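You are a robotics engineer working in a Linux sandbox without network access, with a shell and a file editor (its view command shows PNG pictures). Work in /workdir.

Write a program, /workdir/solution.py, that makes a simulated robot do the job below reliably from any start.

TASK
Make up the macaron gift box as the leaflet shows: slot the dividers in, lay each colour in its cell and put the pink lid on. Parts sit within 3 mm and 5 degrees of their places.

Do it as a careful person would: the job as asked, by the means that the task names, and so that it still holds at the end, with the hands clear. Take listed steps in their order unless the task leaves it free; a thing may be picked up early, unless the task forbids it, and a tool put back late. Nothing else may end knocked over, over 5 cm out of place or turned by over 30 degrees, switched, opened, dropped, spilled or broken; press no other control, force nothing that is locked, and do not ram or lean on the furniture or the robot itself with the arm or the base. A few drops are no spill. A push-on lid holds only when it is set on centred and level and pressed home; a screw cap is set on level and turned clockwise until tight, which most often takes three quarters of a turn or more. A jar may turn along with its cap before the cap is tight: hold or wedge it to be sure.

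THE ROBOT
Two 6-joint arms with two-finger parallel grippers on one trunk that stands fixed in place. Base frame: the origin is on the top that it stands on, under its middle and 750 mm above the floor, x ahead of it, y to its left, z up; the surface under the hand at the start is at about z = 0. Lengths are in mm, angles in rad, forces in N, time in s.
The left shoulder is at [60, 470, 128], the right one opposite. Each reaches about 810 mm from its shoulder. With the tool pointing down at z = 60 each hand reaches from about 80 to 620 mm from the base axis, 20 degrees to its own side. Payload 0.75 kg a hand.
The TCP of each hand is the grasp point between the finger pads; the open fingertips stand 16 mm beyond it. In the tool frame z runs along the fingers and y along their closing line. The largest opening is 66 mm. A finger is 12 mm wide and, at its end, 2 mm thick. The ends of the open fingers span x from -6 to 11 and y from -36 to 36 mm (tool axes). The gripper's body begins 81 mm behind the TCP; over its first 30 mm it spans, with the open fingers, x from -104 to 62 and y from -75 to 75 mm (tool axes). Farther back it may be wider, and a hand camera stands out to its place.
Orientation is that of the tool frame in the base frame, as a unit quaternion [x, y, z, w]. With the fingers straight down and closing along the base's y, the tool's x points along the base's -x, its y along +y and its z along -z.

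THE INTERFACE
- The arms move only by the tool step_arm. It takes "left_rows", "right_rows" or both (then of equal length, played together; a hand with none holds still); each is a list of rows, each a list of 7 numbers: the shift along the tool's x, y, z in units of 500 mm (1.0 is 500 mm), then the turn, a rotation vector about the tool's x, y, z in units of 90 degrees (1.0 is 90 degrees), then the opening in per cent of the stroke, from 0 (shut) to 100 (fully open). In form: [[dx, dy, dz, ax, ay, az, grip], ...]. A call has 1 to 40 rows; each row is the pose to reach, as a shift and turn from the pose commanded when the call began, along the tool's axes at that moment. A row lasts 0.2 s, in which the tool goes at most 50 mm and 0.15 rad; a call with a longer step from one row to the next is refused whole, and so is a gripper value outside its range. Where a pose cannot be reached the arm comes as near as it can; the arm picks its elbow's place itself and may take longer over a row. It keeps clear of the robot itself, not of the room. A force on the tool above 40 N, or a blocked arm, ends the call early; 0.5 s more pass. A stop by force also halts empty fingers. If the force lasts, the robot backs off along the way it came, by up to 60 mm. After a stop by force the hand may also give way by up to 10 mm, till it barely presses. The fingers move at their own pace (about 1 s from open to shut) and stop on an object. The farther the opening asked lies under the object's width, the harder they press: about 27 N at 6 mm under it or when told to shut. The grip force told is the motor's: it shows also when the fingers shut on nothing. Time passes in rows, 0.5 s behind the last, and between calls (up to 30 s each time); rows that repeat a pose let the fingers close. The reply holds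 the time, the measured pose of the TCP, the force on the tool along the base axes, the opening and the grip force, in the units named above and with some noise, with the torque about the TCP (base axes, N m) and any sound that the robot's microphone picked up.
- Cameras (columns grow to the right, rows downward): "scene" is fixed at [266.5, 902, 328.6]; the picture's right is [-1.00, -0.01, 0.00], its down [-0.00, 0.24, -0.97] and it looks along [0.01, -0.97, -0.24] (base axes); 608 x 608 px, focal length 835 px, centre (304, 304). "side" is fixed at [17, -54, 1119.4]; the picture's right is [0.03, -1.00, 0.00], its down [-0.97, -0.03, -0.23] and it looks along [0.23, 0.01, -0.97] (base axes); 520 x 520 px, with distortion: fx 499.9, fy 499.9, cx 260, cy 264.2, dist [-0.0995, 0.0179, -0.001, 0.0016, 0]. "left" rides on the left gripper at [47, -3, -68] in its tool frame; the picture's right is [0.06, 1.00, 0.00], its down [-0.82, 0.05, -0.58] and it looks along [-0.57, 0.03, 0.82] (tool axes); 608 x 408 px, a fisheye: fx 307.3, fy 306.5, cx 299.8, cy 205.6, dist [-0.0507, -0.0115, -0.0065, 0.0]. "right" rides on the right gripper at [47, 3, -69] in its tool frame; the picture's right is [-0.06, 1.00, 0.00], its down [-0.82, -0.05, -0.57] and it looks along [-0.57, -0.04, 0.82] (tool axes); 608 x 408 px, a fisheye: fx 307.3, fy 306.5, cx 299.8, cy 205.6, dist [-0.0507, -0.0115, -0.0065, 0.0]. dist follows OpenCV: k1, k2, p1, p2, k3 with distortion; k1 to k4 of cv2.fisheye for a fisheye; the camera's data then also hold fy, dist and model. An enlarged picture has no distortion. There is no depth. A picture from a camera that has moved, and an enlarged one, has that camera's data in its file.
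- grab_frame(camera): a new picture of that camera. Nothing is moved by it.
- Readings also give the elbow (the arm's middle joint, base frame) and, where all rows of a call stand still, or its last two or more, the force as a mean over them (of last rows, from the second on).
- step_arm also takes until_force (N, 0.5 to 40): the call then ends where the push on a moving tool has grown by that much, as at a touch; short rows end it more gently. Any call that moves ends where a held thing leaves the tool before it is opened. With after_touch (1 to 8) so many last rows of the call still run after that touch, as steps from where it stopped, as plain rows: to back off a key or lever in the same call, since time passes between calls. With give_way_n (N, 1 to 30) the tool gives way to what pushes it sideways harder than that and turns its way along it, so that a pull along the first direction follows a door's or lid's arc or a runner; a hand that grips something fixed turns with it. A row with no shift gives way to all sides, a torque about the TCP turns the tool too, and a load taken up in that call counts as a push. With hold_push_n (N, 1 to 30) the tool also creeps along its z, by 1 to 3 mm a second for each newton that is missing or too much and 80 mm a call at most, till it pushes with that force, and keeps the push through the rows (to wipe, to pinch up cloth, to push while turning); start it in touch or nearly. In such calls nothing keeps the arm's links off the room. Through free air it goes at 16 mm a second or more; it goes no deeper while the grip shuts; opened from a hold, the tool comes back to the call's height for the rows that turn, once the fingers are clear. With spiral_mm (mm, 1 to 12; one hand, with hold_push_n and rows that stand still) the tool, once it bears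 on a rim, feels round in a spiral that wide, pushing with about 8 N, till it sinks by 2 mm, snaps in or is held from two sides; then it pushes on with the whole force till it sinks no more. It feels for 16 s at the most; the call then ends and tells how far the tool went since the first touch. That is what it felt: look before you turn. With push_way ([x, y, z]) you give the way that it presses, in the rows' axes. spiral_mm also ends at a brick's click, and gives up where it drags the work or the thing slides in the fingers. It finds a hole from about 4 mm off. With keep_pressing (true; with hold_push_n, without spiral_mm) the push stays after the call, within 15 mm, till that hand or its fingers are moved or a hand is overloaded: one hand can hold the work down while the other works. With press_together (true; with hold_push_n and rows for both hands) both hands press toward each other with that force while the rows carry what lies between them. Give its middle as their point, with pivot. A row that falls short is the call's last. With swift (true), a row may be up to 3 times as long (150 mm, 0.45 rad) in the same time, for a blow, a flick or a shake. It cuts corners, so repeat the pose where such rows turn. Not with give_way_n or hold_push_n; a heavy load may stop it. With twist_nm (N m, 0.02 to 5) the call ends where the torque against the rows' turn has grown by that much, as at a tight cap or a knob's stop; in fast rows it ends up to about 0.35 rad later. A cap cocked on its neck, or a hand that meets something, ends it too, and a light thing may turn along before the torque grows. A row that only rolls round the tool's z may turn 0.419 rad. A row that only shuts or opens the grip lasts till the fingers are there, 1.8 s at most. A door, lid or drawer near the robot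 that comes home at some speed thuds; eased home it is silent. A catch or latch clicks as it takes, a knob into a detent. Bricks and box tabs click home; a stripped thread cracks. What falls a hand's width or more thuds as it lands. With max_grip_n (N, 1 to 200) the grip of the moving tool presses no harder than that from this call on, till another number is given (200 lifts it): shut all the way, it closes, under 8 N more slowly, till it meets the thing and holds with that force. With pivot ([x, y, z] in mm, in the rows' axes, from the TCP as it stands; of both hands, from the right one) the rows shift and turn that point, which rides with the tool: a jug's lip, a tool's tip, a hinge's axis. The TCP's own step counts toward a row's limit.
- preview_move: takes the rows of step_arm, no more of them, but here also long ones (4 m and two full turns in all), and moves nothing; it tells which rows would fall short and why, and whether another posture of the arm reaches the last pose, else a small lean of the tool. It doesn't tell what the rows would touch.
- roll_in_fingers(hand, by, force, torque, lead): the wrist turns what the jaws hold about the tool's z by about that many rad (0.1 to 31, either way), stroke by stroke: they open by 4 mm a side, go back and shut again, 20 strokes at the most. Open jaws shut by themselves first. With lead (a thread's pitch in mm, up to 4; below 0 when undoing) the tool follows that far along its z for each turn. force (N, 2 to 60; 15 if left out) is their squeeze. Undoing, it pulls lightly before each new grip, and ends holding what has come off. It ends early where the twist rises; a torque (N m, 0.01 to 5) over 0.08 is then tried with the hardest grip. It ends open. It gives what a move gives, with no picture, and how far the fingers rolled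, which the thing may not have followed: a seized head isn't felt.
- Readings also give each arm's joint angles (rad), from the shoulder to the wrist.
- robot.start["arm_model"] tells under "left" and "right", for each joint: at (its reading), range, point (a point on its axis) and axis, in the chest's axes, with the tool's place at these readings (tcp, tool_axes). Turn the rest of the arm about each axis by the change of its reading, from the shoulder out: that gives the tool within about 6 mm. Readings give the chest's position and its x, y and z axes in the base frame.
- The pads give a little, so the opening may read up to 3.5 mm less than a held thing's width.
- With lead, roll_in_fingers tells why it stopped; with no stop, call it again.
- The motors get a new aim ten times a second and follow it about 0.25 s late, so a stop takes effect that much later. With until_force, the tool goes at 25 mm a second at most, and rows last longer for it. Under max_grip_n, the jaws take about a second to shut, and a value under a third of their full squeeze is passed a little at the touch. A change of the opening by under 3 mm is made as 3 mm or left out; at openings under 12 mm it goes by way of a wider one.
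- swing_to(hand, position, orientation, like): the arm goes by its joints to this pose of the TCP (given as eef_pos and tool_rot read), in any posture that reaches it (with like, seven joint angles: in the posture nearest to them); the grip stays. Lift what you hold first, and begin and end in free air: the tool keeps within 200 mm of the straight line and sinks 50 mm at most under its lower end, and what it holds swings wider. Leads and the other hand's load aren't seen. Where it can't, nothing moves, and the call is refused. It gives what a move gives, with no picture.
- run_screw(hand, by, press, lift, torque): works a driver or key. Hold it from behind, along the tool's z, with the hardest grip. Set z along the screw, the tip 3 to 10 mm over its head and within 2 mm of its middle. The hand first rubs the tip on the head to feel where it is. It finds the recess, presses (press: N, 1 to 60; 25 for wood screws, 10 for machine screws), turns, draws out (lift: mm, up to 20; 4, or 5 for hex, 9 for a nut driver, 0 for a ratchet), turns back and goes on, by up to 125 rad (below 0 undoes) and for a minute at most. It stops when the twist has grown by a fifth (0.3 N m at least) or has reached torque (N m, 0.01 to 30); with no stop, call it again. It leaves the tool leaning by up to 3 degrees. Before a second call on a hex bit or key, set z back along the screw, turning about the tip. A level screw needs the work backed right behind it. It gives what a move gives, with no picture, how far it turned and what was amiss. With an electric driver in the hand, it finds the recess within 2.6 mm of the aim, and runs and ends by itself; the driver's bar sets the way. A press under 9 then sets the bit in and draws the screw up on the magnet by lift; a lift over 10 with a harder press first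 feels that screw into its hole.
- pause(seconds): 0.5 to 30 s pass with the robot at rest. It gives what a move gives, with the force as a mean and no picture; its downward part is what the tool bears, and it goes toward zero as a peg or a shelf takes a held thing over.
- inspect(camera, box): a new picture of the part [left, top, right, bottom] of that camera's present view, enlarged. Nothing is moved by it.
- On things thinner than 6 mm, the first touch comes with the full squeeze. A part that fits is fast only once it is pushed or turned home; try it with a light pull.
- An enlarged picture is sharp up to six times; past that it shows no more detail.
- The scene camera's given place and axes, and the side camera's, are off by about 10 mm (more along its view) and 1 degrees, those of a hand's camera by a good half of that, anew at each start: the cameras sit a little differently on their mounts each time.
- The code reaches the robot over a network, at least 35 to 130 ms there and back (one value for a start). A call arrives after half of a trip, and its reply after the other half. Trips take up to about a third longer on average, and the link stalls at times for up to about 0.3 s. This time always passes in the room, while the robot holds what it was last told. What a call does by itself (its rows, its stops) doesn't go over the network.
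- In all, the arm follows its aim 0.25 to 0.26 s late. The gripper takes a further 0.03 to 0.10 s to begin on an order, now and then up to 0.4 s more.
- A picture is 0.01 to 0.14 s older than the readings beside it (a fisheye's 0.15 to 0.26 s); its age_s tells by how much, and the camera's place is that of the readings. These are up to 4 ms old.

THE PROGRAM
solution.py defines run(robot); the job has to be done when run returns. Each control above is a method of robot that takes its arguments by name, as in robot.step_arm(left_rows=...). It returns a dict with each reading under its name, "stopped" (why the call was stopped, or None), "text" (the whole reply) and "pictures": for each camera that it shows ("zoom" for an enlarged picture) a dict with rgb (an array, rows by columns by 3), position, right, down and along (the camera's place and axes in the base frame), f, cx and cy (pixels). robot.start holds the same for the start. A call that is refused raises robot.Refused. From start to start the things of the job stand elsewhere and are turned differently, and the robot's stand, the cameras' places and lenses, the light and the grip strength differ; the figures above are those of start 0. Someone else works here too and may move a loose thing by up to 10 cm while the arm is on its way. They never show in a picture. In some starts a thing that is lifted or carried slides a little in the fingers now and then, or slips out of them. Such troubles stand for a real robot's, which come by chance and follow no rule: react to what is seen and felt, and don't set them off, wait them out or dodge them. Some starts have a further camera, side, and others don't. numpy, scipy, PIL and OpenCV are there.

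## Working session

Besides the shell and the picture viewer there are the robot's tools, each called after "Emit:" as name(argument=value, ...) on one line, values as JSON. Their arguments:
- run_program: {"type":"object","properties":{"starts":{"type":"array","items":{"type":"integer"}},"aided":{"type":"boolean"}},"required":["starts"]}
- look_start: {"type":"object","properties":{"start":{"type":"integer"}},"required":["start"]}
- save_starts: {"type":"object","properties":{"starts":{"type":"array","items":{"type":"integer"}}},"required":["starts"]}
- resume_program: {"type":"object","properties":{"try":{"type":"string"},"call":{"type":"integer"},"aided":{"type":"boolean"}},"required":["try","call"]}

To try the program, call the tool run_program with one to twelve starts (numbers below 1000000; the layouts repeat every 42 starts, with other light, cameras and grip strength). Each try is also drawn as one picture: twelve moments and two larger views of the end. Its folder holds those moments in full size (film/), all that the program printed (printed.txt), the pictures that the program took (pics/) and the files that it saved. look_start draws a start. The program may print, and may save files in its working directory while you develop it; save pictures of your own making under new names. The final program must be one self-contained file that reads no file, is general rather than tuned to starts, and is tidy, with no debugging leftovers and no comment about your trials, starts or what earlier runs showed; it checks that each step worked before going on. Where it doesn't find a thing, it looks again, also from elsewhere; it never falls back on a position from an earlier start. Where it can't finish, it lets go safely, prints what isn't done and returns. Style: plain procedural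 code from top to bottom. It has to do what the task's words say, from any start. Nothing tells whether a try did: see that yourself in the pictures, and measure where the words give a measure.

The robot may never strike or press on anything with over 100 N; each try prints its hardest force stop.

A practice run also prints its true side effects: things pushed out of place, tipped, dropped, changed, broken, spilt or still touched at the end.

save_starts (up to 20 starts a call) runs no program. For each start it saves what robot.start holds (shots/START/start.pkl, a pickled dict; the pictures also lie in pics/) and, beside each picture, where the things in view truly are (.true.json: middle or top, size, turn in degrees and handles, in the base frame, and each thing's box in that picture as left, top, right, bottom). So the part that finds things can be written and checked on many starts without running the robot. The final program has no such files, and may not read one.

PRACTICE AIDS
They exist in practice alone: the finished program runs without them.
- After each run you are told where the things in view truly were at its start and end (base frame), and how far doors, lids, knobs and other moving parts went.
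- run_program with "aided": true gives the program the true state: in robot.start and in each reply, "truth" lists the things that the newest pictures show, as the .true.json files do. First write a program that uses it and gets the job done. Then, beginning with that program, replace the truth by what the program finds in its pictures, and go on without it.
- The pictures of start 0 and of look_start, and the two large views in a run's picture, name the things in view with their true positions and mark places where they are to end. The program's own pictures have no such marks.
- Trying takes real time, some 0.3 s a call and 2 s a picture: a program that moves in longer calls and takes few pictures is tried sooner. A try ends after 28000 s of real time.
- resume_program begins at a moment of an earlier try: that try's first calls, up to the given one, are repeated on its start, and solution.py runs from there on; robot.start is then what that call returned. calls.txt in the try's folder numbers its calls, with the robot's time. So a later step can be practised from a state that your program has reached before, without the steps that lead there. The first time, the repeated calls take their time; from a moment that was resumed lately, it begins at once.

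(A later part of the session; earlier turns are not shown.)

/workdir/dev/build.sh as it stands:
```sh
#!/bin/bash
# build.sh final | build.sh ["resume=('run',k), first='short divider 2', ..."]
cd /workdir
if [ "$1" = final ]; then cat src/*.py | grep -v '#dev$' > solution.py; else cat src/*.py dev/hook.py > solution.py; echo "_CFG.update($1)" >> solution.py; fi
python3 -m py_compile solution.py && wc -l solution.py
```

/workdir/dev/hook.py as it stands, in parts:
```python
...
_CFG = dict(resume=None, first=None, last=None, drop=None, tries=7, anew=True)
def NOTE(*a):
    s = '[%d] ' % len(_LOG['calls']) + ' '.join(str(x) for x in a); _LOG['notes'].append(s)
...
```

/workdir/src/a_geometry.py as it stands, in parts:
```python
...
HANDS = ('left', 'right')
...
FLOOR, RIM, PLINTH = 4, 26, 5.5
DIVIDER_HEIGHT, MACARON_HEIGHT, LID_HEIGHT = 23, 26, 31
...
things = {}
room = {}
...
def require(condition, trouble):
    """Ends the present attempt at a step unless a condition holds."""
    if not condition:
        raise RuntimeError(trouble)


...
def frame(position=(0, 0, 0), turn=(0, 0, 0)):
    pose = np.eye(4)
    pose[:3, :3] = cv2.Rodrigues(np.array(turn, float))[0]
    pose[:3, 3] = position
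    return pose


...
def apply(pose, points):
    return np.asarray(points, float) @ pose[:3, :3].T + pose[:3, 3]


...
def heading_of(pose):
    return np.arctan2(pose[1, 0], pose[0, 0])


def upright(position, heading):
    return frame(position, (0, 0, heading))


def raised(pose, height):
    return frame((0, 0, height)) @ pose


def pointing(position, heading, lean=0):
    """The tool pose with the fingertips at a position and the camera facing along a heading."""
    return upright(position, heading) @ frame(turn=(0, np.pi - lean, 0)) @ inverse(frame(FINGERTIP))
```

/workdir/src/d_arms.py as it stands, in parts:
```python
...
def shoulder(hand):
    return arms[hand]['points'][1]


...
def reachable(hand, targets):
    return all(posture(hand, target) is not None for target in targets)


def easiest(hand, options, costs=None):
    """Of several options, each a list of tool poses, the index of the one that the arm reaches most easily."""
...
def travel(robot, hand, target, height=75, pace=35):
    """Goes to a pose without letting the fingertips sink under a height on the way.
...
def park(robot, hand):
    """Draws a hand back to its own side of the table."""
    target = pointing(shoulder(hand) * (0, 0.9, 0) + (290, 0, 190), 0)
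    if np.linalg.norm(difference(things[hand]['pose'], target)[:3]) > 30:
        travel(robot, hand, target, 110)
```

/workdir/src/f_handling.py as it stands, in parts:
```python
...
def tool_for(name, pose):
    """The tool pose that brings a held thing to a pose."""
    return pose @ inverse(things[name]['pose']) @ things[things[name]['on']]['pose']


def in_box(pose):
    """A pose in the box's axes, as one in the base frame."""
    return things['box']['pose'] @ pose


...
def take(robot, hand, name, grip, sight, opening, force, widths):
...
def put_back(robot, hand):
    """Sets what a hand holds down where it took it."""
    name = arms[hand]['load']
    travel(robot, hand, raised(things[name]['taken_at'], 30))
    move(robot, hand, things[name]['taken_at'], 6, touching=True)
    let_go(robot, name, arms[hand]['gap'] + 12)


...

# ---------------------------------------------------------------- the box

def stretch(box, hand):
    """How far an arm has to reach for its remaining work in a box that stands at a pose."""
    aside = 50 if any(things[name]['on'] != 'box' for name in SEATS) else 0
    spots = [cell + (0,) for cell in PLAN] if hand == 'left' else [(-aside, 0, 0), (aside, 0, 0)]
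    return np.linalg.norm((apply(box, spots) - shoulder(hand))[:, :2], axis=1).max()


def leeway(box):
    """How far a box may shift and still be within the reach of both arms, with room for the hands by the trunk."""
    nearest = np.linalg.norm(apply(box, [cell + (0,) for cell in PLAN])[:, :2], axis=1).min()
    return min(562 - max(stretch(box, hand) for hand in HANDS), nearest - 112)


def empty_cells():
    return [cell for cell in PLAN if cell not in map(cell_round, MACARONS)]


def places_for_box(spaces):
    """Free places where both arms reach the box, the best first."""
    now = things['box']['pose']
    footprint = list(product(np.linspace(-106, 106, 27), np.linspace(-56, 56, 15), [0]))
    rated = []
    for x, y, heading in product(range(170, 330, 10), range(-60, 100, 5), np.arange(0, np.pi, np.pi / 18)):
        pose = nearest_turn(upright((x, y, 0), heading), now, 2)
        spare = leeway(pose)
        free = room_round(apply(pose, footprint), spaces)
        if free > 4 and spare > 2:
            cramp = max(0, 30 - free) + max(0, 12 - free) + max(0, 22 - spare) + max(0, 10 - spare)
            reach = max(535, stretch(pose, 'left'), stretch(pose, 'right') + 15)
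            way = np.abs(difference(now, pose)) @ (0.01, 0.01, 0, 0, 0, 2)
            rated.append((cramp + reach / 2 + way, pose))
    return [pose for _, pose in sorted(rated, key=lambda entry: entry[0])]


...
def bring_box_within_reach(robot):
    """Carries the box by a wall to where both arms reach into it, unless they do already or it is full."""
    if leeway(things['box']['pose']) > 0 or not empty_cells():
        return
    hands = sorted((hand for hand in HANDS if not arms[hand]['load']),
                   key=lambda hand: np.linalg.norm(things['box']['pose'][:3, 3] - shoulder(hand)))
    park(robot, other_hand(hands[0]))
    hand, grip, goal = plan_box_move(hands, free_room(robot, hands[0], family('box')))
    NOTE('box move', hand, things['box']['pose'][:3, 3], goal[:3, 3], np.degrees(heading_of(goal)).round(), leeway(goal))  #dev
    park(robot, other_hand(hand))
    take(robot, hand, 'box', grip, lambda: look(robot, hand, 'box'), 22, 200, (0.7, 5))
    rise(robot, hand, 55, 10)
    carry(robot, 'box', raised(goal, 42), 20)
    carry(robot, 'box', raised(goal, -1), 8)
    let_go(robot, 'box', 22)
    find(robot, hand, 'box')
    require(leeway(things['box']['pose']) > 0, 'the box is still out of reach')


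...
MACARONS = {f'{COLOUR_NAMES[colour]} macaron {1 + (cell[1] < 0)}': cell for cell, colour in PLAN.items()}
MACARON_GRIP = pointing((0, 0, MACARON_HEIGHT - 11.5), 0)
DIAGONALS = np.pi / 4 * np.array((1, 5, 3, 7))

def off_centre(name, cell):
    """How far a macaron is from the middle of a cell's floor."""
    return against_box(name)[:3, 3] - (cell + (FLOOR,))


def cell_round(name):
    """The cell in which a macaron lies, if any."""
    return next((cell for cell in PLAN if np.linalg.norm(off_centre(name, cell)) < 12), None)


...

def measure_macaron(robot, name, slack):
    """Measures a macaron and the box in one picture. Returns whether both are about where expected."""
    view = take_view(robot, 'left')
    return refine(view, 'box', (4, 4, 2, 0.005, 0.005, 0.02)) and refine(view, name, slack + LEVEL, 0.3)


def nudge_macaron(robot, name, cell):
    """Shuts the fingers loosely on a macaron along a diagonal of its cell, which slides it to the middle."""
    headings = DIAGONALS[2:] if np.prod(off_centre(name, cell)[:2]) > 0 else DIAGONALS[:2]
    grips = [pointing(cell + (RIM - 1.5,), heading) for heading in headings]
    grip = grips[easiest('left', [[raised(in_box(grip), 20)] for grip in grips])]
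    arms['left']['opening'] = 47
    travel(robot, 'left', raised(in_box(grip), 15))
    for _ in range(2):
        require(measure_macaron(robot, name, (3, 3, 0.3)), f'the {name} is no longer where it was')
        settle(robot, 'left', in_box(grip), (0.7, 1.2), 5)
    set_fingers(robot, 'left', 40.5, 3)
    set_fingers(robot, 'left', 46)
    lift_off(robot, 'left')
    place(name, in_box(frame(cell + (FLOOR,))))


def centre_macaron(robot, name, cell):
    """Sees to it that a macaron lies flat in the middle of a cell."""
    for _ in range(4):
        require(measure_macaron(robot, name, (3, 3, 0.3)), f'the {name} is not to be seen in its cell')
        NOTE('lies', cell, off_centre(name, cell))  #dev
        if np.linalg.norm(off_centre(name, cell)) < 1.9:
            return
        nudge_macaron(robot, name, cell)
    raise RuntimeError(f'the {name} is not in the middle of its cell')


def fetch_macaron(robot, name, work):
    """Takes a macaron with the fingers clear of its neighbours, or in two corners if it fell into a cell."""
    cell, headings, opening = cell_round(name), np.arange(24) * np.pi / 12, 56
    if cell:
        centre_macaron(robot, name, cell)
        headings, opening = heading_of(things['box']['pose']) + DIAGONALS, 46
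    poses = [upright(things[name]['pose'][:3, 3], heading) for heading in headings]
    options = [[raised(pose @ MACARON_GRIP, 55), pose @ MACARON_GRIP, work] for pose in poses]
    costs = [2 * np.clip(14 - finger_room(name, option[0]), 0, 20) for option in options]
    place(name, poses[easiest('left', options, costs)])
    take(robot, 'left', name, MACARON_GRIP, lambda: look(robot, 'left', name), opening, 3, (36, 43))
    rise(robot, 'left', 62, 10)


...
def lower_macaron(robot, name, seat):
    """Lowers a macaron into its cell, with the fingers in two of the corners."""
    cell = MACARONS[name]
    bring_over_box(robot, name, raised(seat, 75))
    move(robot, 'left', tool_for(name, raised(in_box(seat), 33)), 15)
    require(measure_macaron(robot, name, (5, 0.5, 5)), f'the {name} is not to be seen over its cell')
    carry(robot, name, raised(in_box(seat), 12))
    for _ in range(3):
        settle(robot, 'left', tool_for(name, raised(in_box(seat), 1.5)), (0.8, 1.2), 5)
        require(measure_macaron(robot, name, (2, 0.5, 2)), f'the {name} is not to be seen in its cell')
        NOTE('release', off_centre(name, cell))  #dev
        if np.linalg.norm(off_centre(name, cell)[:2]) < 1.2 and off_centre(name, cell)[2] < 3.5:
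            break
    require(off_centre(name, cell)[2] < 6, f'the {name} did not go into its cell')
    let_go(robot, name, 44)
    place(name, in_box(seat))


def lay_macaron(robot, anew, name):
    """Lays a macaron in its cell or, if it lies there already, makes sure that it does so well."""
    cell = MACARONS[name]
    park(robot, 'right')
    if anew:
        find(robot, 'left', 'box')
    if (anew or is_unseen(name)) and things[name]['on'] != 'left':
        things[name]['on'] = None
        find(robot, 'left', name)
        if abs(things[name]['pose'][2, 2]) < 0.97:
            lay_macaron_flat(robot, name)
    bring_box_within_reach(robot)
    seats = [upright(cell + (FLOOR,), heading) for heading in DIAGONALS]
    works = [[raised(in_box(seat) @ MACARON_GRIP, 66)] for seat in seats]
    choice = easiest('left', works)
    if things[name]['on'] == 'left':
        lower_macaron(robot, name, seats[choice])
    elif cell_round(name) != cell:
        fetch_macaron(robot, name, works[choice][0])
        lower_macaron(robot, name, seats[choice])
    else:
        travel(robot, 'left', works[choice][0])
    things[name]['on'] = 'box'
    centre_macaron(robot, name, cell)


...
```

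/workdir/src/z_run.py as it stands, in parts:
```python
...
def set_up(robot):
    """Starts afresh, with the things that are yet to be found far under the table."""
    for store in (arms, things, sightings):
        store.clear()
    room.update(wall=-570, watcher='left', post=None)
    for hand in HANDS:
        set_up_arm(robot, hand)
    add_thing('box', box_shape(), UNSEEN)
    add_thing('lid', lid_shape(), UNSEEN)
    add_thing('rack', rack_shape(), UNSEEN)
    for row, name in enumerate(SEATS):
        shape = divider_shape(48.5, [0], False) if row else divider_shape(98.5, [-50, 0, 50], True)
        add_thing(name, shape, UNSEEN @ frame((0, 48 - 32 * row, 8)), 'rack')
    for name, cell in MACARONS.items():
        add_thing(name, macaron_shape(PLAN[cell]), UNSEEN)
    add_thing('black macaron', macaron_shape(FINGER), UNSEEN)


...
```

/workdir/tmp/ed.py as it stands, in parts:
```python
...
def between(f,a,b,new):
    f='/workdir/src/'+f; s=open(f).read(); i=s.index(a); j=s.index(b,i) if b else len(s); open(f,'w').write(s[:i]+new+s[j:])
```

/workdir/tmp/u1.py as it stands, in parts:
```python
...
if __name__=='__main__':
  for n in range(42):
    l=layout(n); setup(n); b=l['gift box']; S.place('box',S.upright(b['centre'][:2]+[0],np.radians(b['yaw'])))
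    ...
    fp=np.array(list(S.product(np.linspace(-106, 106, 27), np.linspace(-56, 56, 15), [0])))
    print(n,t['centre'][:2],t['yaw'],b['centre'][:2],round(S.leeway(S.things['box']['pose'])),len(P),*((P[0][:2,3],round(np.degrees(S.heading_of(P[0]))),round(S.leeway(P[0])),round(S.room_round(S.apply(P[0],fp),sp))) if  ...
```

```bash
cd /workdir && cat tmp/ed.py && python3 - <<'E'
import re
p='/workdir/src/f_handling.py'; s=open(p).read()
def sub(a,b):
    global s
    assert s.count(a)==1,(s.count(a),a); s=s.replace(a,b)
sub('''# ---------------------------------------------------------------- the box

''','''# ---------------------------------------------------------------- the box

UPRIGHT_REACH, LEANING_REACH = 562, 610


''')
sub('''def leeway(box):
''','''def leeway(box, left_reach):
''')
sub('''    return min(562 - max(stretch(box, hand) for hand in HANDS), nearest - 112)
''','''    return min(left_reach - stretch(box, 'left'), UPRIGHT_REACH - stretch(box, 'right'), nearest - 112)
''')
sub('''    """Free places where both arms reach the box, the best first."""''','''    """Free places where both arms reach the box, the best first. The less the left hand has to lean, the better."""''')
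sub('''range(-60, 100, 5), np.arange(0, np.pi, np.pi / 18)):''','''range(-90, 100, 5), np.arange(0, np.pi, np.pi / 18)):''')
sub('''        spare = leeway(pose)
''','''        spare = leeway(pose, LEANING_REACH)
''')
sub('''            rated.append((cramp + reach / 2 + way, pose))''','''            rated.append((cramp + reach / 2 + max(0, stretch(pose, 'left') - 545) * 0.7 + way, pose))''')
sub('''    if leeway(things['box']['pose']) > 0 or not empty_cells():''','''    if leeway(things['box']['pose'], room['reach']) > 0 or not empty_cells():''')
sub('''np.degrees(heading_of(goal)).round(), leeway(goal))  #dev
''','''np.degrees(heading_of(goal)).round(), stretch(goal, 'left'))  #dev
    room['reach'] = np.clip(stretch(goal, 'left') + 25, UPRIGHT_REACH, LEANING_REACH)
''')
sub('''    require(leeway(things['box']['pose']) > 0, 'the box is still out of reach')''','''    require(leeway(things['box']['pose'], room['reach']) > 0, 'the box is still out of reach')''')
sub('''MACARON_GRIP = pointing((0, 0, MACARON_HEIGHT - 11.5), 0)
''','''LEANS = (0, 0.1, 0.2, 0.3)
MACARON_GRIPS = [pointing((4 * lean, 0, MACARON_HEIGHT - 11.5), 0, lean) for lean in LEANS]
''')
sub('''def measure_macaron(''','''def most_upright(tools, height):
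    """The index of the tool pose that leans least, of those that the left arm reaches up to a height over them."""
    options = [[raised(tool, height)] for tool in tools]
    return easiest('left', options, [200 * np.hypot(*tool[:2, 2]) for tool in tools])


def measure_macaron(''')
sub('''    grips = [pointing(cell + (RIM - 1.5,), heading) for heading in headings]
    grip = grips[easiest('left', [[raised(in_box(grip), 20)] for grip in grips])]
''','''    grips = [pointing(cell + (RIM - 1.5,), heading, lean) for heading in headings for lean in LEANS]
    grip = grips[most_upright([in_box(grip) for grip in grips], 20)]
''')
sub('''def centre_macaron(robot, name, cell):''','''def centre_macaron(robot, name, cell, tolerance):''')
sub('''        if np.linalg.norm(off_centre(name, cell)) < 1.9:''','''        if np.linalg.norm(off_centre(name, cell)) < tolerance:''')
sub('''def fetch_macaron(robot, name, work):''','''def fetch_macaron(robot, name, grip, work):''')
sub('''        centre_macaron(robot, name, cell)
        headings''','''        centre_macaron(robot, name, cell, 1.9)
        headings''')
sub('''[[raised(pose @ MACARON_GRIP, 55), pose @ MACARON_GRIP, work] for''','''[[raised(pose @ grip, 55), pose @ grip, work] for''')
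sub('''take(robot, 'left', name, MACARON_GRIP, lambda''','''take(robot, 'left', name, grip, lambda''')
sub('''    cell = MACARONS[name]
    park(robot, 'right')
    if anew:''','''    cell = MACARONS[name]
    if anew:''')
sub('''    seats = [upright(cell + (FLOOR,), heading) for heading in DIAGONALS]
    works = [[raised(in_box(seat) @ MACARON_GRIP, 66)] for seat in seats]
    choice = easiest('left', works)
    if things[name]['on'] == 'left':
        lower_macaron(robot, name, seats[choice])
    elif cell_round(name) != cell:
        fetch_macaron(robot, name, works[choice][0])
        lower_macaron(robot, name, seats[choice])
    else:
        travel(robot, 'left', works[choice][0])
    things[name]['on'] = 'box'
    centre_macaron(robot, name, cell)
''','''    park(robot, 'right')
    held = things[name]['on'] == 'left'
    grips = [tool_for(name, frame())] if held else MACARON_GRIPS
    plans = list(product([upright(cell + (FLOOR,), heading) for heading in DIAGONALS], grips))
    seat, grip = plans[most_upright([in_box(seat) @ grip for seat, grip in plans], 75 if held else 95)]
    work = raised(in_box(seat) @ grip, 66)
    if held:
        lower_macaron(robot, name, seat)
    elif cell_round(name) != cell:
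        fetch_macaron(robot, name, grip, work)
        lower_macaron(robot, name, seat)
    else:
        travel(robot, 'left', work)
    things[name]['on'] = 'box'
    centre_macaron(robot, name, cell, 2.6 if anew else 1.9)
''')
open(p,'w').write(s)
p='/workdir/src/z_run.py'; s=open(p).read()
sub("room.update(wall=-570, watcher='left', post=None)","room.update(wall=-570, reach=UPRIGHT_REACH, watcher='left', post=None)")
open(p,'w').write(s)
E
dev/build.sh "" && sed -i "s/S.leeway(S.things\['box'\]\['pose'\])/S.leeway(S.things['box']['pose'],562)/; s/round(S.leeway(P\[0\]))/round(S.stretch(P[0],'left'))/; s/for n in range(42):/for n in (0,3,4,6,7,9,11,16,24,27,28,29,30,37,41):/" tmp/u1.py && python3 tmp/u1.py
```

```text
def sub(f,a,b):
    f='/workdir/src/'+f; s=open(f).read(); assert s.count(a)==1,(f,a[:60],s.count(a)); open(f,'w').write(s.replace(a,b))
def between(f,a,b,new):
    f='/workdir/src/'+f; s=open(f).read(); i=s.index(a); j=s.index(b,i) if b else len(s); open(f,'w').write(s[:i]+new+s[j:])
1934 solution.py
0 [297.0, 273.0] -67.0 [252.0, -35.0] -57 2663 [210.  10.] 180 535 48
3 [349.0, 223.0] -85.0 [332.0, -12.0] -35 1936 [210.   5.] -180 539 32
4 [188.0, 229.0] -95.0 [266.0, -76.0] -70 1701 [210.  10.] 0 535 32
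6 [231.0, 236.0] -103.0 [395.0, -51.0] -134 1614 [220.  20.] -10 539 32
7 [396.0, 158.0] -81.0 [208.0, -128.0] -115 990 [170.  15.] -70 546 64
9 [254.0, 247.0] -73.0 [168.0, -48.0] -45 1621 [220. -10.] 20 538 44
11 [276.0, 240.0] -108.0 [321.0, -34.0] -45 2432 [210.  10.] 0 535 30
16 [239.0, 217.0] -76.0 [238.0, -98.0] -107 1107 [230. -10.] 20 540 30
24 [297.0, 248.0] -71.0 [307.0, -62.0] -103 1984 [220. -10.] 20 538 38
27 [147.0, 235.0] -95.0 [265.0, -41.0] -67 1903 [210.  10.] 180 535 36
28 [280.0, 309.0] -101.0 [391.0, 72.0] -100 1429 [210.  -5.] 30 543 35
29 [249.0, 205.0] -54.0 [227.0, -93.0] -104 642 [240. -30.] 20 562 14
30 [300.0, 215.0] -101.0 [252.0, -70.0] -62 1593 [210.   5.] -180 539 28
37 [253.0, 171.0] -118.0 [284.0, -92.0] -103 144 [200. -20.] -30 582 14
41 [267.0, 321.0] -100.0 [425.0, 13.0] -100 564 [220.  25.] -10 535 32
```

```bash
cd /workdir && python3 - <<'E'
import sys; sys.path.insert(0,'tmp'); from ed import *
between('f_handling.py',"    held = things[name]['on'] == 'left'\n","    things[name]['on'] = 'box'\n    centre_macaron",'''    seats = [upright(cell + (FLOOR,), heading) for heading in DIAGONALS]
    if things[name]['on'] == 'left':
        if not any(reachable('left', [tool_for(name, raised(in_box(seat), 75))]) for seat in seats):
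            put_back(robot, 'left')
    if things[name]['on'] == 'left':
        lower_macaron(robot, name, seats[most_upright([tool_for(name, in_box(seat)) for seat in seats], 75)])
    else:
        plans = list(product(seats, MACARON_GRIPS))
        seat, grip = plans[most_upright([in_box(seat) @ grip for seat, grip in plans], 95)]
        work = raised(in_box(seat) @ grip, 66)
        NOTE('lean', name, round(np.hypot(*grip[:2, 2]), 2), np.linalg.norm((in_box(seat)[:3, 3] - shoulder('left'))[:2]).round())  #dev
        if cell_round(name) == cell:
            travel(robot, 'left', work)
        else:
            fetch_macaron(robot, name, grip, work)
            lower_macaron(robot, name, seat)
''')
E
cat >> dev/hook.py <<'E'
_places, _centre, _NUDGED = places_for_box, centre_macaron, set()
def places_for_box(spaces):
    P = _places(spaces)
    if _CFG.get('far'):
        Q = [p for p in P if _CFG['far'][0] < stretch(p, 'left') < _CFG['far'][1] and leeway(p, 999) > 15]
        i = int(_RNG.integers(max(1, len(Q) // 4))); return Q[i:] or P
    return P
def centre_macaron(robot, name, cell, tolerance):
    if _CFG.get('nudge') and name not in _NUDGED and np.linalg.norm((apply(things['box']['pose'], cell + (0,)) - shoulder('left'))[:2]) > 578:
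        _NUDGED.add(name); measure_macaron(robot, name, (3, 3, 0.3)); NOTE('PRACTICE NUDGE', off_centre(name, cell))
        try: nudge_macaron(robot, name, cell)
        except RuntimeError as e: NOTE('nudge failed', e)
    _centre(robot, name, cell, tolerance)
E
dev/build.sh "" && sed -n '/^def lay_macaron(/,/^# ----/p' src/f_handling.py
```

```text
1951 solution.py
def lay_macaron(robot, anew, name):
    """Lays a macaron in its cell or, if it lies there already, makes sure that it does so well."""
    cell = MACARONS[name]
    if anew:
        find(robot, 'left', 'box')
    if (anew or is_unseen(name)) and things[name]['on'] != 'left':
        things[name]['on'] = None
        find(robot, 'left', name)
        if abs(things[name]['pose'][2, 2]) < 0.97:
            lay_macaron_flat(robot, name)
    bring_box_within_reach(robot)
    park(robot, 'right')
    seats = [upright(cell + (FLOOR,), heading) for heading in DIAGONALS]
    if things[name]['on'] == 'left':
        if not any(reachable('left', [tool_for(name, raised(in_box(seat), 75))]) for seat in seats):
            put_back(robot, 'left')
    if things[name]['on'] == 'left':
        lower_macaron(robot, name, seats[most_upright([tool_for(name, in_box(seat)) for seat in seats], 75)])
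    else:
        plans = list(product(seats, MACARON_GRIPS))
        seat, grip = plans[most_upright([in_box(seat) @ grip for seat, grip in plans], 95)]
        work = raised(in_box(seat) @ grip, 66)
        NOTE('lean', name, round(np.hypot(*grip[:2, 2]), 2), np.linalg.norm((in_box(seat)[:3, 3] - shoulder('left'))[:2]).round())  #dev
        if cell_round(name) == cell:
            travel(robot, 'left', work)
        else:
            fetch_macaron(robot, name, grip, work)
            lower_macaron(robot, name, seat)
    things[name]['on'] = 'box'
    centre_macaron(robot, name, cell, 2.6 if anew else 1.9)


# ---------------------------------------------------------------- the lid
```

Emit:
run_program(starts=[37,79,29,41])

```text
start 37: the program ran to its end; ended at 794 s after 491 calls; force stops 0; side effects: none; picture: runs/039_start37/film.png
truly, at the start (base frame, mm): gift box middle [284.0, -92.0, 13.0], turned -7.0 degrees; long divider middle [319.0, -336.0, 20.0], turned -82.0 degrees; short divider middle [224.0, -349.0, 20.0], turned -82.0 degrees; short divider middle [256.0, -345.0, 20.0], turned -82.0 degrees; short divider middle [287.0, -341.0, 20.0], turned -82.0 degrees; red macaron middle [253.0, 171.0, 17.0], turned -118.0 degrees; orange macaron middle [283.0, 72.0, 17.0], turned -81.0 degrees; blue macaron middle [223.0, 270.0, 17.0], turned -44.0 degrees; beige macaron middle [154.0, 141.0, 17.0], turned -7.0 degrees; blue macaron middle [219.0, 107.0, 17.0], turned -107.0 degrees; beige macaron middle [287.0, 236.0, 17.0], turned -70.0 degrees; red macaron middle [318.0, 137.0, 17.0], turned -33.0 degrees; orange macaron middle [188.0, 205.0, 17.0], turned 4.0 degrees; gift box lid middle [515.0, -387.0, 26.0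], turned 100.0 degrees; black macaron middle [352.0, 202.0, 17.0], turned -118.0 degrees; square tray middle [253.0, 171.0, 6.0], turned -118.0 degrees
truly, at the end (base frame, mm): gift box middle [204.0, -48.0, 13.0], turned -10.0 degrees; long divider middle [203.0, -49.0, 16.0], turned -10.0 degrees; short divider middle [154.0, -40.0, 16.0], turned -100.0 degrees; short divider middle [253.0, -57.0, 16.0], turned -100.0 degrees; short divider middle [204.0, -49.0, 16.0], turned -100.0 degrees; red macaron middle [126.0, -61.0, 17.0], turned 157.0 degrees; orange macaron middle [281.0, -38.0, 17.0], turned -91.0 degrees; blue macaron middle [225.0, -78.0, 17.0], turned -68.0 degrees; beige macaron middle [274.0, -87.0, 17.0], turned -2.0 degrees; blue macaron middle [134.0, -10.0, 17.0], turned -75.0 degrees; beige macaron middle [184.0, -20.0, 17.0], turned -98.0 degrees; red macaron middle [234.0, -28.0, 17.0], turned -57.0 degrees; orange macaron middle [176.0, -69.0, 17.0], turned -6.0 degrees; gift box lid middle [204.0, -48.0, 32.0], turned 170.0 degrees; divider rack middle [271.0, -343.0, 8.0], turned -83.0 degrees; square tray middle [253.0, 171.0, 6.0], turned -118.0 degrees
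The gift box is made up.

start 79: the program ran to its end; ended at 770 s after 464 calls; force stops 0; side effects: none; picture: runs/039_start79/film.png
truly, at the start (base frame, mm): gift box middle [284.0, -92.0, 13.0], turned -7.0 degrees; long divider middle [319.0, -336.0, 20.0], turned -82.0 degrees; short divider middle [224.0, -349.0, 20.0], turned -82.0 degrees; short divider middle [256.0, -345.0, 20.0], turned -82.0 degrees; short divider middle [287.0, -341.0, 20.0], turned -82.0 degrees; red macaron middle [253.0, 171.0, 17.0], turned -118.0 degrees; orange macaron middle [283.0, 72.0, 17.0], turned -81.0 degrees; blue macaron middle [223.0, 270.0, 17.0], turned -44.0 degrees; beige macaron middle [154.0, 141.0, 17.0], turned -7.0 degrees; blue macaron middle [219.0, 107.0, 17.0], turned -107.0 degrees; beige macaron middle [287.0, 236.0, 17.0], turned -70.0 degrees; red macaron middle [318.0, 137.0, 17.0], turned -33.0 degrees; orange macaron middle [188.0, 205.0, 17.0], turned 4.0 degrees; gift box lid middle [515.0, -387.0, 26.0], turned 100.0 degrees; black macaron middle [352.0, 202.0, 17.0], turned -118.0 degrees; square tray middle [253.0, 171.0, 6.0], turned -118.0 degrees
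truly, at the end (base frame, mm): gift box middle [203.0, -45.0, 13.0], turned -11.0 degrees; long divider middle [203.0, -46.0, 16.0], turned -11.0 degrees; short divider middle [154.0, -36.0, 16.0], turned -101.0 degrees; short divider middle [252.0, -55.0, 16.0], turned -101.0 degrees; short divider middle [203.0, -46.0, 16.0], turned -101.0 degrees; red macaron middle [124.0, -56.0, 17.0], turned -128.0 degrees; orange macaron middle [174.0, -65.0, 17.0], turned -105.0 degrees; blue macaron middle [223.0, -74.0, 17.0], turned -69.0 degrees; beige macaron middle [272.0, -84.0, 17.0], turned -2.0 degrees; blue macaron middle [134.0, -7.0, 17.0], turned -75.0 degrees; beige macaron middle [183.0, -15.0, 17.0], turned -95.0 degrees; red macaron middle [233.0, -26.0, 17.0], turned -57.0 degrees; orange macaron middle [281.0, -34.0, 17.0], turned -11.0 degrees; gift box lid middle [203.0, -46.0, 32.0], turned 169.0 degrees; divider rack middle [272.0, -343.0, 8.0], turned -83.0 degrees; black macaron middle [352.0, 202.0, 17.0], turned -118.0 degrees
Trouble: the orange macaron 1 slipped out of the fingers.
The gift box is made up.

start 29: the program ran to its end; ended at 770 s after 457 calls; force stops 0; side effects: none; picture: runs/039_start29/film.png
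truly, at the start (base frame, mm): gift box middle [227.0, -93.0, 13.0], turned 93.0 degrees; long divider middle [311.0, -336.0, 20.0], turned -101.0 degrees; short divider middle [217.0, -318.0, 20.0], turned -101.0 degrees; short divider middle [249.0, -324.0, 20.0], turned -101.0 degrees; short divider middle [280.0, -330.0, 20.0], turned -101.0 degrees; red macaron middle [249.0, 205.0, 17.0], turned -54.0 degrees; orange macaron middle [351.0, 190.0, 17.0], turned -17.0 degrees; blue macaron middle [147.0, 221.0, 17.0], turned 20.0 degrees; beige macaron middle [233.0, 103.0, 17.0], turned 57.0 degrees; blue macaron middle [292.0, 146.0, 17.0], turned -43.0 degrees; beige macaron middle [206.0, 264.0, 17.0], turned -6.0 degrees; red macaron middle [308.0, 248.0, 17.0], turned 31.0 degrees; orange macaron middle [190.0, 162.0, 17.0], turned 68.0 degrees; gift box lid middle [455.0, -236.0, 26.0], turned 111.0 degrees; square tray middle [249.0, 205.0, 6.0], turned -54.0 degrees; divider rack middle [264.0, -327.0, 8.0], turned -101.0 degrees
truly, at the end (base frame, mm): gift box middle [243.0, -39.0, 13.0], turned 20.0 degrees; long divider middle [243.0, -39.0, 16.0], turned -160.0 degrees; short divider middle [290.0, -22.0, 16.0], turned -70.0 degrees; short divider middle [196.0, -57.0, 16.0], turned -70.0 degrees; short divider middle [243.0, -40.0, 16.0], turned -70.0 degrees; red macaron middle [228.0, -72.0, 17.0], turned -64.0 degrees; orange macaron middle [180.0, -88.0, 17.0], turned -56.0 degrees; blue macaron middle [322.0, -38.0, 17.0], turned 55.0 degrees; beige macaron middle [163.0, -40.0, 17.0], turned 108.0 degrees; blue macaron middle [211.0, -24.0, 17.0], turned -52.0 degrees; beige macaron middle [275.0, -54.0, 17.0], turned -16.0 degrees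; red macaron middle [305.0, 9.0, 17.0], turned 6.0 degrees; orange macaron middle [258.0, -7.0, 17.0], turned 73.0 degrees; gift box lid middle [243.0, -40.0, 32.0], turned -160.0 degrees; black macaron middle [265.0, 307.0, 17.0], turned -54.0 degrees; divider rack middle [266.0, -327.0, 8.0], turned -101.0 degrees
The gift box is made up.

start 41: the program ran to its end; ended at 777 s after 457 calls; force stops 0; side effects: none; picture: runs/039_start41/film.png
truly, at the start (base frame, mm): gift box middle [425.0, 13.0, 13.0], turned -21.0 degrees; long divider middle [216.0, -163.0, 20.0], turned -119.0 degrees; short divider middle [132.0, -117.0, 20.0], turned -119.0 degrees; short divider middle [160.0, -132.0, 20.0], turned -119.0 degrees; short divider middle [188.0, -148.0, 20.0], turned -119.0 degrees; red macaron middle [267.0, 321.0, 17.0], turned -100.0 degrees; orange macaron middle [326.0, 236.0, 17.0], turned -63.0 degrees; blue macaron middle [208.0, 406.0, 17.0], turned -26.0 degrees; beige macaron middle [182.0, 262.0, 17.0], turned 11.0 degrees; blue macaron middle [254.0, 249.0, 17.0], turned -89.0 degrees; beige macaron middle [280.0, 393.0, 17.0], turned -52.0 degrees; red macaron middle [339.0, 308.0, 17.0], turned -15.0 degrees; orange macaron middle [195.0, 334.0, 17.0], turned 22.0 degrees; gift box lid middle [366.0, -309.0, 26.0], turned -81.0 degrees; square tray middle [267.0, 321.0, 6.0], turned -100.0 degrees; black macaron middle [352.0, 380.0, 17.0], turned -100.0 degrees
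truly, at the end (base frame, mm): gift box middle [216.0, 25.0, 13.0], turned -22.0 degrees; long divider middle [216.0, 25.0, 16.0], turned -22.0 degrees; short divider middle [170.0, 44.0, 16.0], turned 68.0 degrees; short divider middle [262.0, 7.0, 16.0], turned -112.0 degrees; short divider middle [216.0, 25.0, 16.0], turned -112.0 degrees; red macaron middle [248.0, 39.0, 17.0], turned -136.0 degrees; orange macaron middle [294.0, 21.0, 17.0], turned -86.0 degrees; blue macaron middle [230.0, -7.0, 17.0], turned -2.0 degrees; beige macaron middle [201.0, 58.0, 17.0], turned 3.0 degrees; blue macaron middle [155.0, 77.0, 17.0], turned -82.0 degrees; beige macaron middle [276.0, -26.0, 17.0], turned -104.0 degrees; red macaron middle [136.0, 31.0, 17.0], turned -52.0 degrees; orange macaron middle [183.0, 12.0, 17.0], turned -15.0 degrees; gift box lid middle [216.0, 25.0, 32.0], turned -22.0 degrees; black macaron middle [352.0, 380.0, 17.0], turned -100.0 degrees; square tray middle [267.0, 321.0, 6.0], turned -100.0 degrees
Trouble: the lid does not sit on the box.
The gift box is made up.
```

```bash
cd /workdir && for s in 37 79 29; do echo == $s; grep -E "box move|lean|release|lies|TROUB|no post|cut short" runs/039_start$s/notes.txt | cut -c1-130 | head -28; done; tail -32 runs/039_start41/notes.txt | cut -c1-160
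```

```text
== 37
[49] box move right [281.05 -93.27  -0.59] [200. -35.   0.] -10.0 581.8383576551734
[204] lean blue macaron 1 0.0 488.0
[222] release [ 0.56  2.73 -1.01]
[227] release [-0.2  -0.2   1.56]
[232] lies (-75, 25) [-1.36 -1.05  0.1 ]
[232] lean beige macaron 1 0.0 508.0
[250] release [-0.07 -0.21  2.83]
[255] lies (-25, 25) [-0.05  0.22  0.19]
[255] lean red macaron 1 0.0 530.0
[272] release [0.35 1.41 2.24]
[277] release [-0.01  0.19  2.51]
[282] lies (25, 25) [0.14 0.61 0.18]
[282] lean orange macaron 1 0.0 555.0
[300] release [ 1.09  1.9  -1.12]
[303] release [0.42 0.12 1.73]
[308] lies (75, 25) [-0.43 -1.21  0.2 ]
[308] lean red macaron 2 0.0 536.0
[329] release [-0.06 -0.21  1.43]
[334] lies (-75, -25) [ 0.21 -0.61  0.2 ]
[334] lean orange macaron 2 0.0 555.0
[351] release [0.1  0.63 1.89]
[356] lies (-25, -25) [0.39 0.19 0.23]
[356] lean blue macaron 2 0.1 576.0
[378] release [ 0.25 -0.08  2.74]
[383] lies (25, -25) [ 0.61 -0.51  0.26]
[383] lean beige macaron 2 0.2 599.0
[405] release [-0.4  -0.02  1.43]
[410] lies (75, -25) [ 0.79 -1.15  0.41]
== 79
[49] box move right [279.82 -93.51  -0.6 ] [200. -35.   0.] -10.0 581.7810666847505
[204] lean blue macaron 1 0.0 487.0
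[225] release [0.33 0.28 2.97]
[230] lies (-75, 25) [1.1  0.68 0.03]
[230] lean beige macaron 1 0.0 506.0
[247] release [0.18 0.52 2.56]
[252] lies (-25, 25) [0.42 1.29 0.22]
[252] lean red macaron 1 0.0 527.0
[269] release [ 0.05 -0.69  3.05]
[274] lies (25, 25) [0.33 0.01 0.21]
[274] lean orange macaron 1 0.0 553.0
[287] cut short left stopped in row 5 (left hand): the held thing left the tool; the commanded pose is now the measured one 
[287] TROUBLE the orange macaron 1 slipped out of the fingers 
[295] lean orange macaron 1 0.0 552.0
[297] lies (75, 25) [ 0.67  1.67 -0.26]
[297] lean red macaron 2 0.0 535.0
[314] release [-0.5   0.36  3.06]
[319] lies (-75, -25) [-0.01  0.35  0.18]
[319] lean orange macaron 2 0.0 551.0
[338] release [-0.19  0.16  2.4 ]
[343] lies (-25, -25) [0.26 0.21 0.21]
[343] lean blue macaron 2 0.1 572.0
[362] release [-0.33  0.76  1.22]
[367] lies (25, -25) [0.08 0.51 0.18]
[367] lean beige macaron 2 0.2 594.0
[389] release [-0.61 -0.04  2.12]
[394] lies (75, -25) [-0.16 -0.27  0.21]
[394] lean blue macaron 1 0.0 485.0
== 29
[49] box move right [227.22 -93.19   0.44] [240. -25.   0.] -160.0 556.7303426985497
[206] lean blue macaron 1 0.1 571.0
[227] release [-0.32  0.82  3.17]
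[232] lies (-75, 25) [-0.51  0.92  0.36]
[232] lean beige macaron 1 0.1 570.0
[251] release [ 0.25 -0.29  2.43]
[256] lies (-25, 25) [-0.87 -0.1   0.27]
[256] lean red macaron 1 0.1 570.0
[276] release [0.52 0.56 2.72]
[281] lies (25, 25) [0.31 0.89 0.38]
[281] lean orange macaron 1 0.1 573.0
[300] release [ 0.1  -0.29  1.99]
[305] lies (75, 25) [ 0.59 -0.21  0.11]
[305] lean red macaron 2 0.0 520.0
[324] release [-0.02  0.1   1.65]
[329] lies (-75, -25) [0.28 0.63 0.11]
[329] lean orange macaron 2 0.0 519.0
[347] release [-0.23 -0.06  1.47]
[352] lies (-25, -25) [-0.12  0.21  0.27]
[352] lean blue macaron 2 0.0 518.0
[374] release [-0.3   0.51  1.76]
[379] lies (25, -25) [-0.29  0.11  0.24]
[379] lean beige macaron 2 0.0 522.0
[398] release [ 0.17 -0.89  1.7 ]
[403] lies (75, -25) [-0.36 -0.49  0.17]
[403] lean blue macaron 1 0.1 571.0
[405] lies (-75, 25) [-0.21  0.86  0.46]
[405] lean beige macaron 1 0.1 568.0
[414] lies (75, -25) [0.31 0.5  0.43]
[425] take lid 17.9 [-1.18 -0.52  0.26]
[429] watch box 0.95 [ 0.37  0.42  1.35 -0.36 -0.02 -0.11]
[429] refine left lid 0.71 [ 0.39 -0.2  -1.26 -0.14  0.24 -0.26]
[429] lid [ 2.37 42.9 ]
[431] watch box 0.94 [ 0.33 -0.66 -0.23 -0.04  0.03  0.  ]
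[431] refine left lid 0.72 [-0.62  0.35  0.45  0.07  0.06  0.01]
[431] lid [ 1.49 30.17]
[432] carry [-0.94  0.26  1.51  0.26 -0.11  0.42] 17.9
[433] watch box 0.98 [ 0.33 -0.77 -0.16 -0.08 -0.04  0.11]
[433] refine left lid 0.76 [ 0.1  -0.12  0.43  0.04  0.02 -0.18]
[433] lid [ 1.17 14.4 ]
[434] carry [-0.86 -0.1   2.83  0.05 -0.02  0.14] 17.9
[435] watch box 0.99 [-0.18  0.01  0.28 -0.01 -0.02  0.01]
[435] refine left lid 0.48 [-1.11  0.61  0.06 -0.14  0.07 -0.09]
[435] lid [0.98 0.92]
[436] carry [-0.96  0.44 10.74  0.31 -0.05  0.16] 17.9
[437] watch box 0.92 [-0.03 -0.27  0.15 -0.07  0.06 -0.04]
[437] refine left lid 0.51 [-1.16  0.37  0.22 -0.32  0.08 -0.1 ]
[437] lid [1.03 1.13]
[438] carry [-0.54  0.67  1.44  0.16 -0.09 -0.03] 17.9
[439] watch box 1.0 [ 0.11  0.3   0.24  0.04 -0.05  0.02]
[439] refine left lid 0.56 [-0.68 -0.66 -0.1  -0.67  0.07  0.01]
[439] lid [1.23 1.87]
[444] watch box 0.96 [-0.29 -0.03  0.21 -0.02  0.05 -0.05]
[444] refine left lid 0.52 [-0.28  1.04 -0.46  0.48  0.04 -0.13]
[444] lid [1.23 1.87]
[444] TROUBLE the lid does not sit on the box 
[455] watch box 0.99 [ 0.75 -1.07  0.18 -0.45  0.04 -0.05]
[455] refine left lid 0.57 [-3.37  1.05 -0.59 -0.1   0.42 -0.23]
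[455] lid [2.2 1.4]
[457] cpu 146
```

```bash
cd /workdir && cat dev/show.py | head -60; grep -h "refine left lid" runs/03[1269]_*/notes.txt | awk '{print $5}' | sort -n | awk '{a[NR]=$1} END{print NR, a[1],a[int(NR*.02)],a[int(NR*.05)],a[int(NR*.2)],a[int(NR*.5)]}'; for d in runs/03[1269]_*; do echo -n "$(basename $d) $(grep 'refine left lid' $d/notes.txt | tail -1 | awk '{print $5}'); "; done
```

```text
#!/usr/bin/env python3
# show.py run [from to] [cols size]: contact sheet of the fits of a run
import sys; sys.path.insert(0,'/workdir/dev'); from lib import *
def log(run): return pickle.load(open(sorted(glob.glob(f'/workdir/runs/*{run}/log.pkl'))[-1],'rb'))
def pic(L,i):
    for j in range(i,0,-1):
        r=L['calls'][j-1][2]
        if r.get('pictures'): return list(r['pictures'].values())[0]
def sheet_fits(L,a,b,cols=4,size=480,only=None):
    ims=[]; F={}
    for f in L['fits']:
        if a<=f[0]<=b and (not only or only in f[1]): F[(f[0],f[1],len(F))]=f
    done={k[0] for k in F}
    for i in range(max(a,1),min(b,len(L['calls']))+1):
        r=L['calls'][i-1][2]
        if r.get('pictures') and i not in done and not only: F[(i,'',0)]=None
    for k in sorted(F,key=lambda k:(k[0],k[2])):
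        f=F[k]; p=pic(L,k[0])
        im=draw(p,*f[1:]) if f else p['rgb'][...,::-1].copy(); cv2.putText(im,str(k[0]),(4,36),0,.6,(0,255,255),2); ims.append(im)
    print(len(ims),'panels'); sheet(ims[:cols*6],cols,size=size)
if __name__=='__main__':
    A=sys.argv; sheet_fits(log(A[1]),int(A[2]),int(A[3]),*(int(v) for v in A[4:6]),*A[6:7])
255 0.48 0.56 0.59 0.67 0.71
031_start54 0.7; 031_start55 0.67; 031_start56 0.67; 031_start57 0.64; 031_start58 0.74; 031_start59 0.67; 031_start60 0.7; 031_start61 0.72; 031_start62 0.6; 031_start63 0.72; 031_start64 0.66; 031_start65 0.73; 032_start103 0.61; 032_start66 0.69; 032_start67 0.74; 032_start69 0.72; 032_start70 0.73; 032_start73 0.73; 032_start94 0.65; 032_start97 0.66; 036_start71 0.71; 036_start72 0.66; 036_start84 0.72; 036_start85 0.69; 036_start86 0.71; 036_start87 0.65; 036_start88 0.74; 036_start89 0.64; 036_start90 0.58; 036_start91 0.58; 036_start92 0.69; 036_start93 0.69; 039_start29 0.71; 039_start37 0.7; 039_start41 0.57; 039_start79 0.64; 
```

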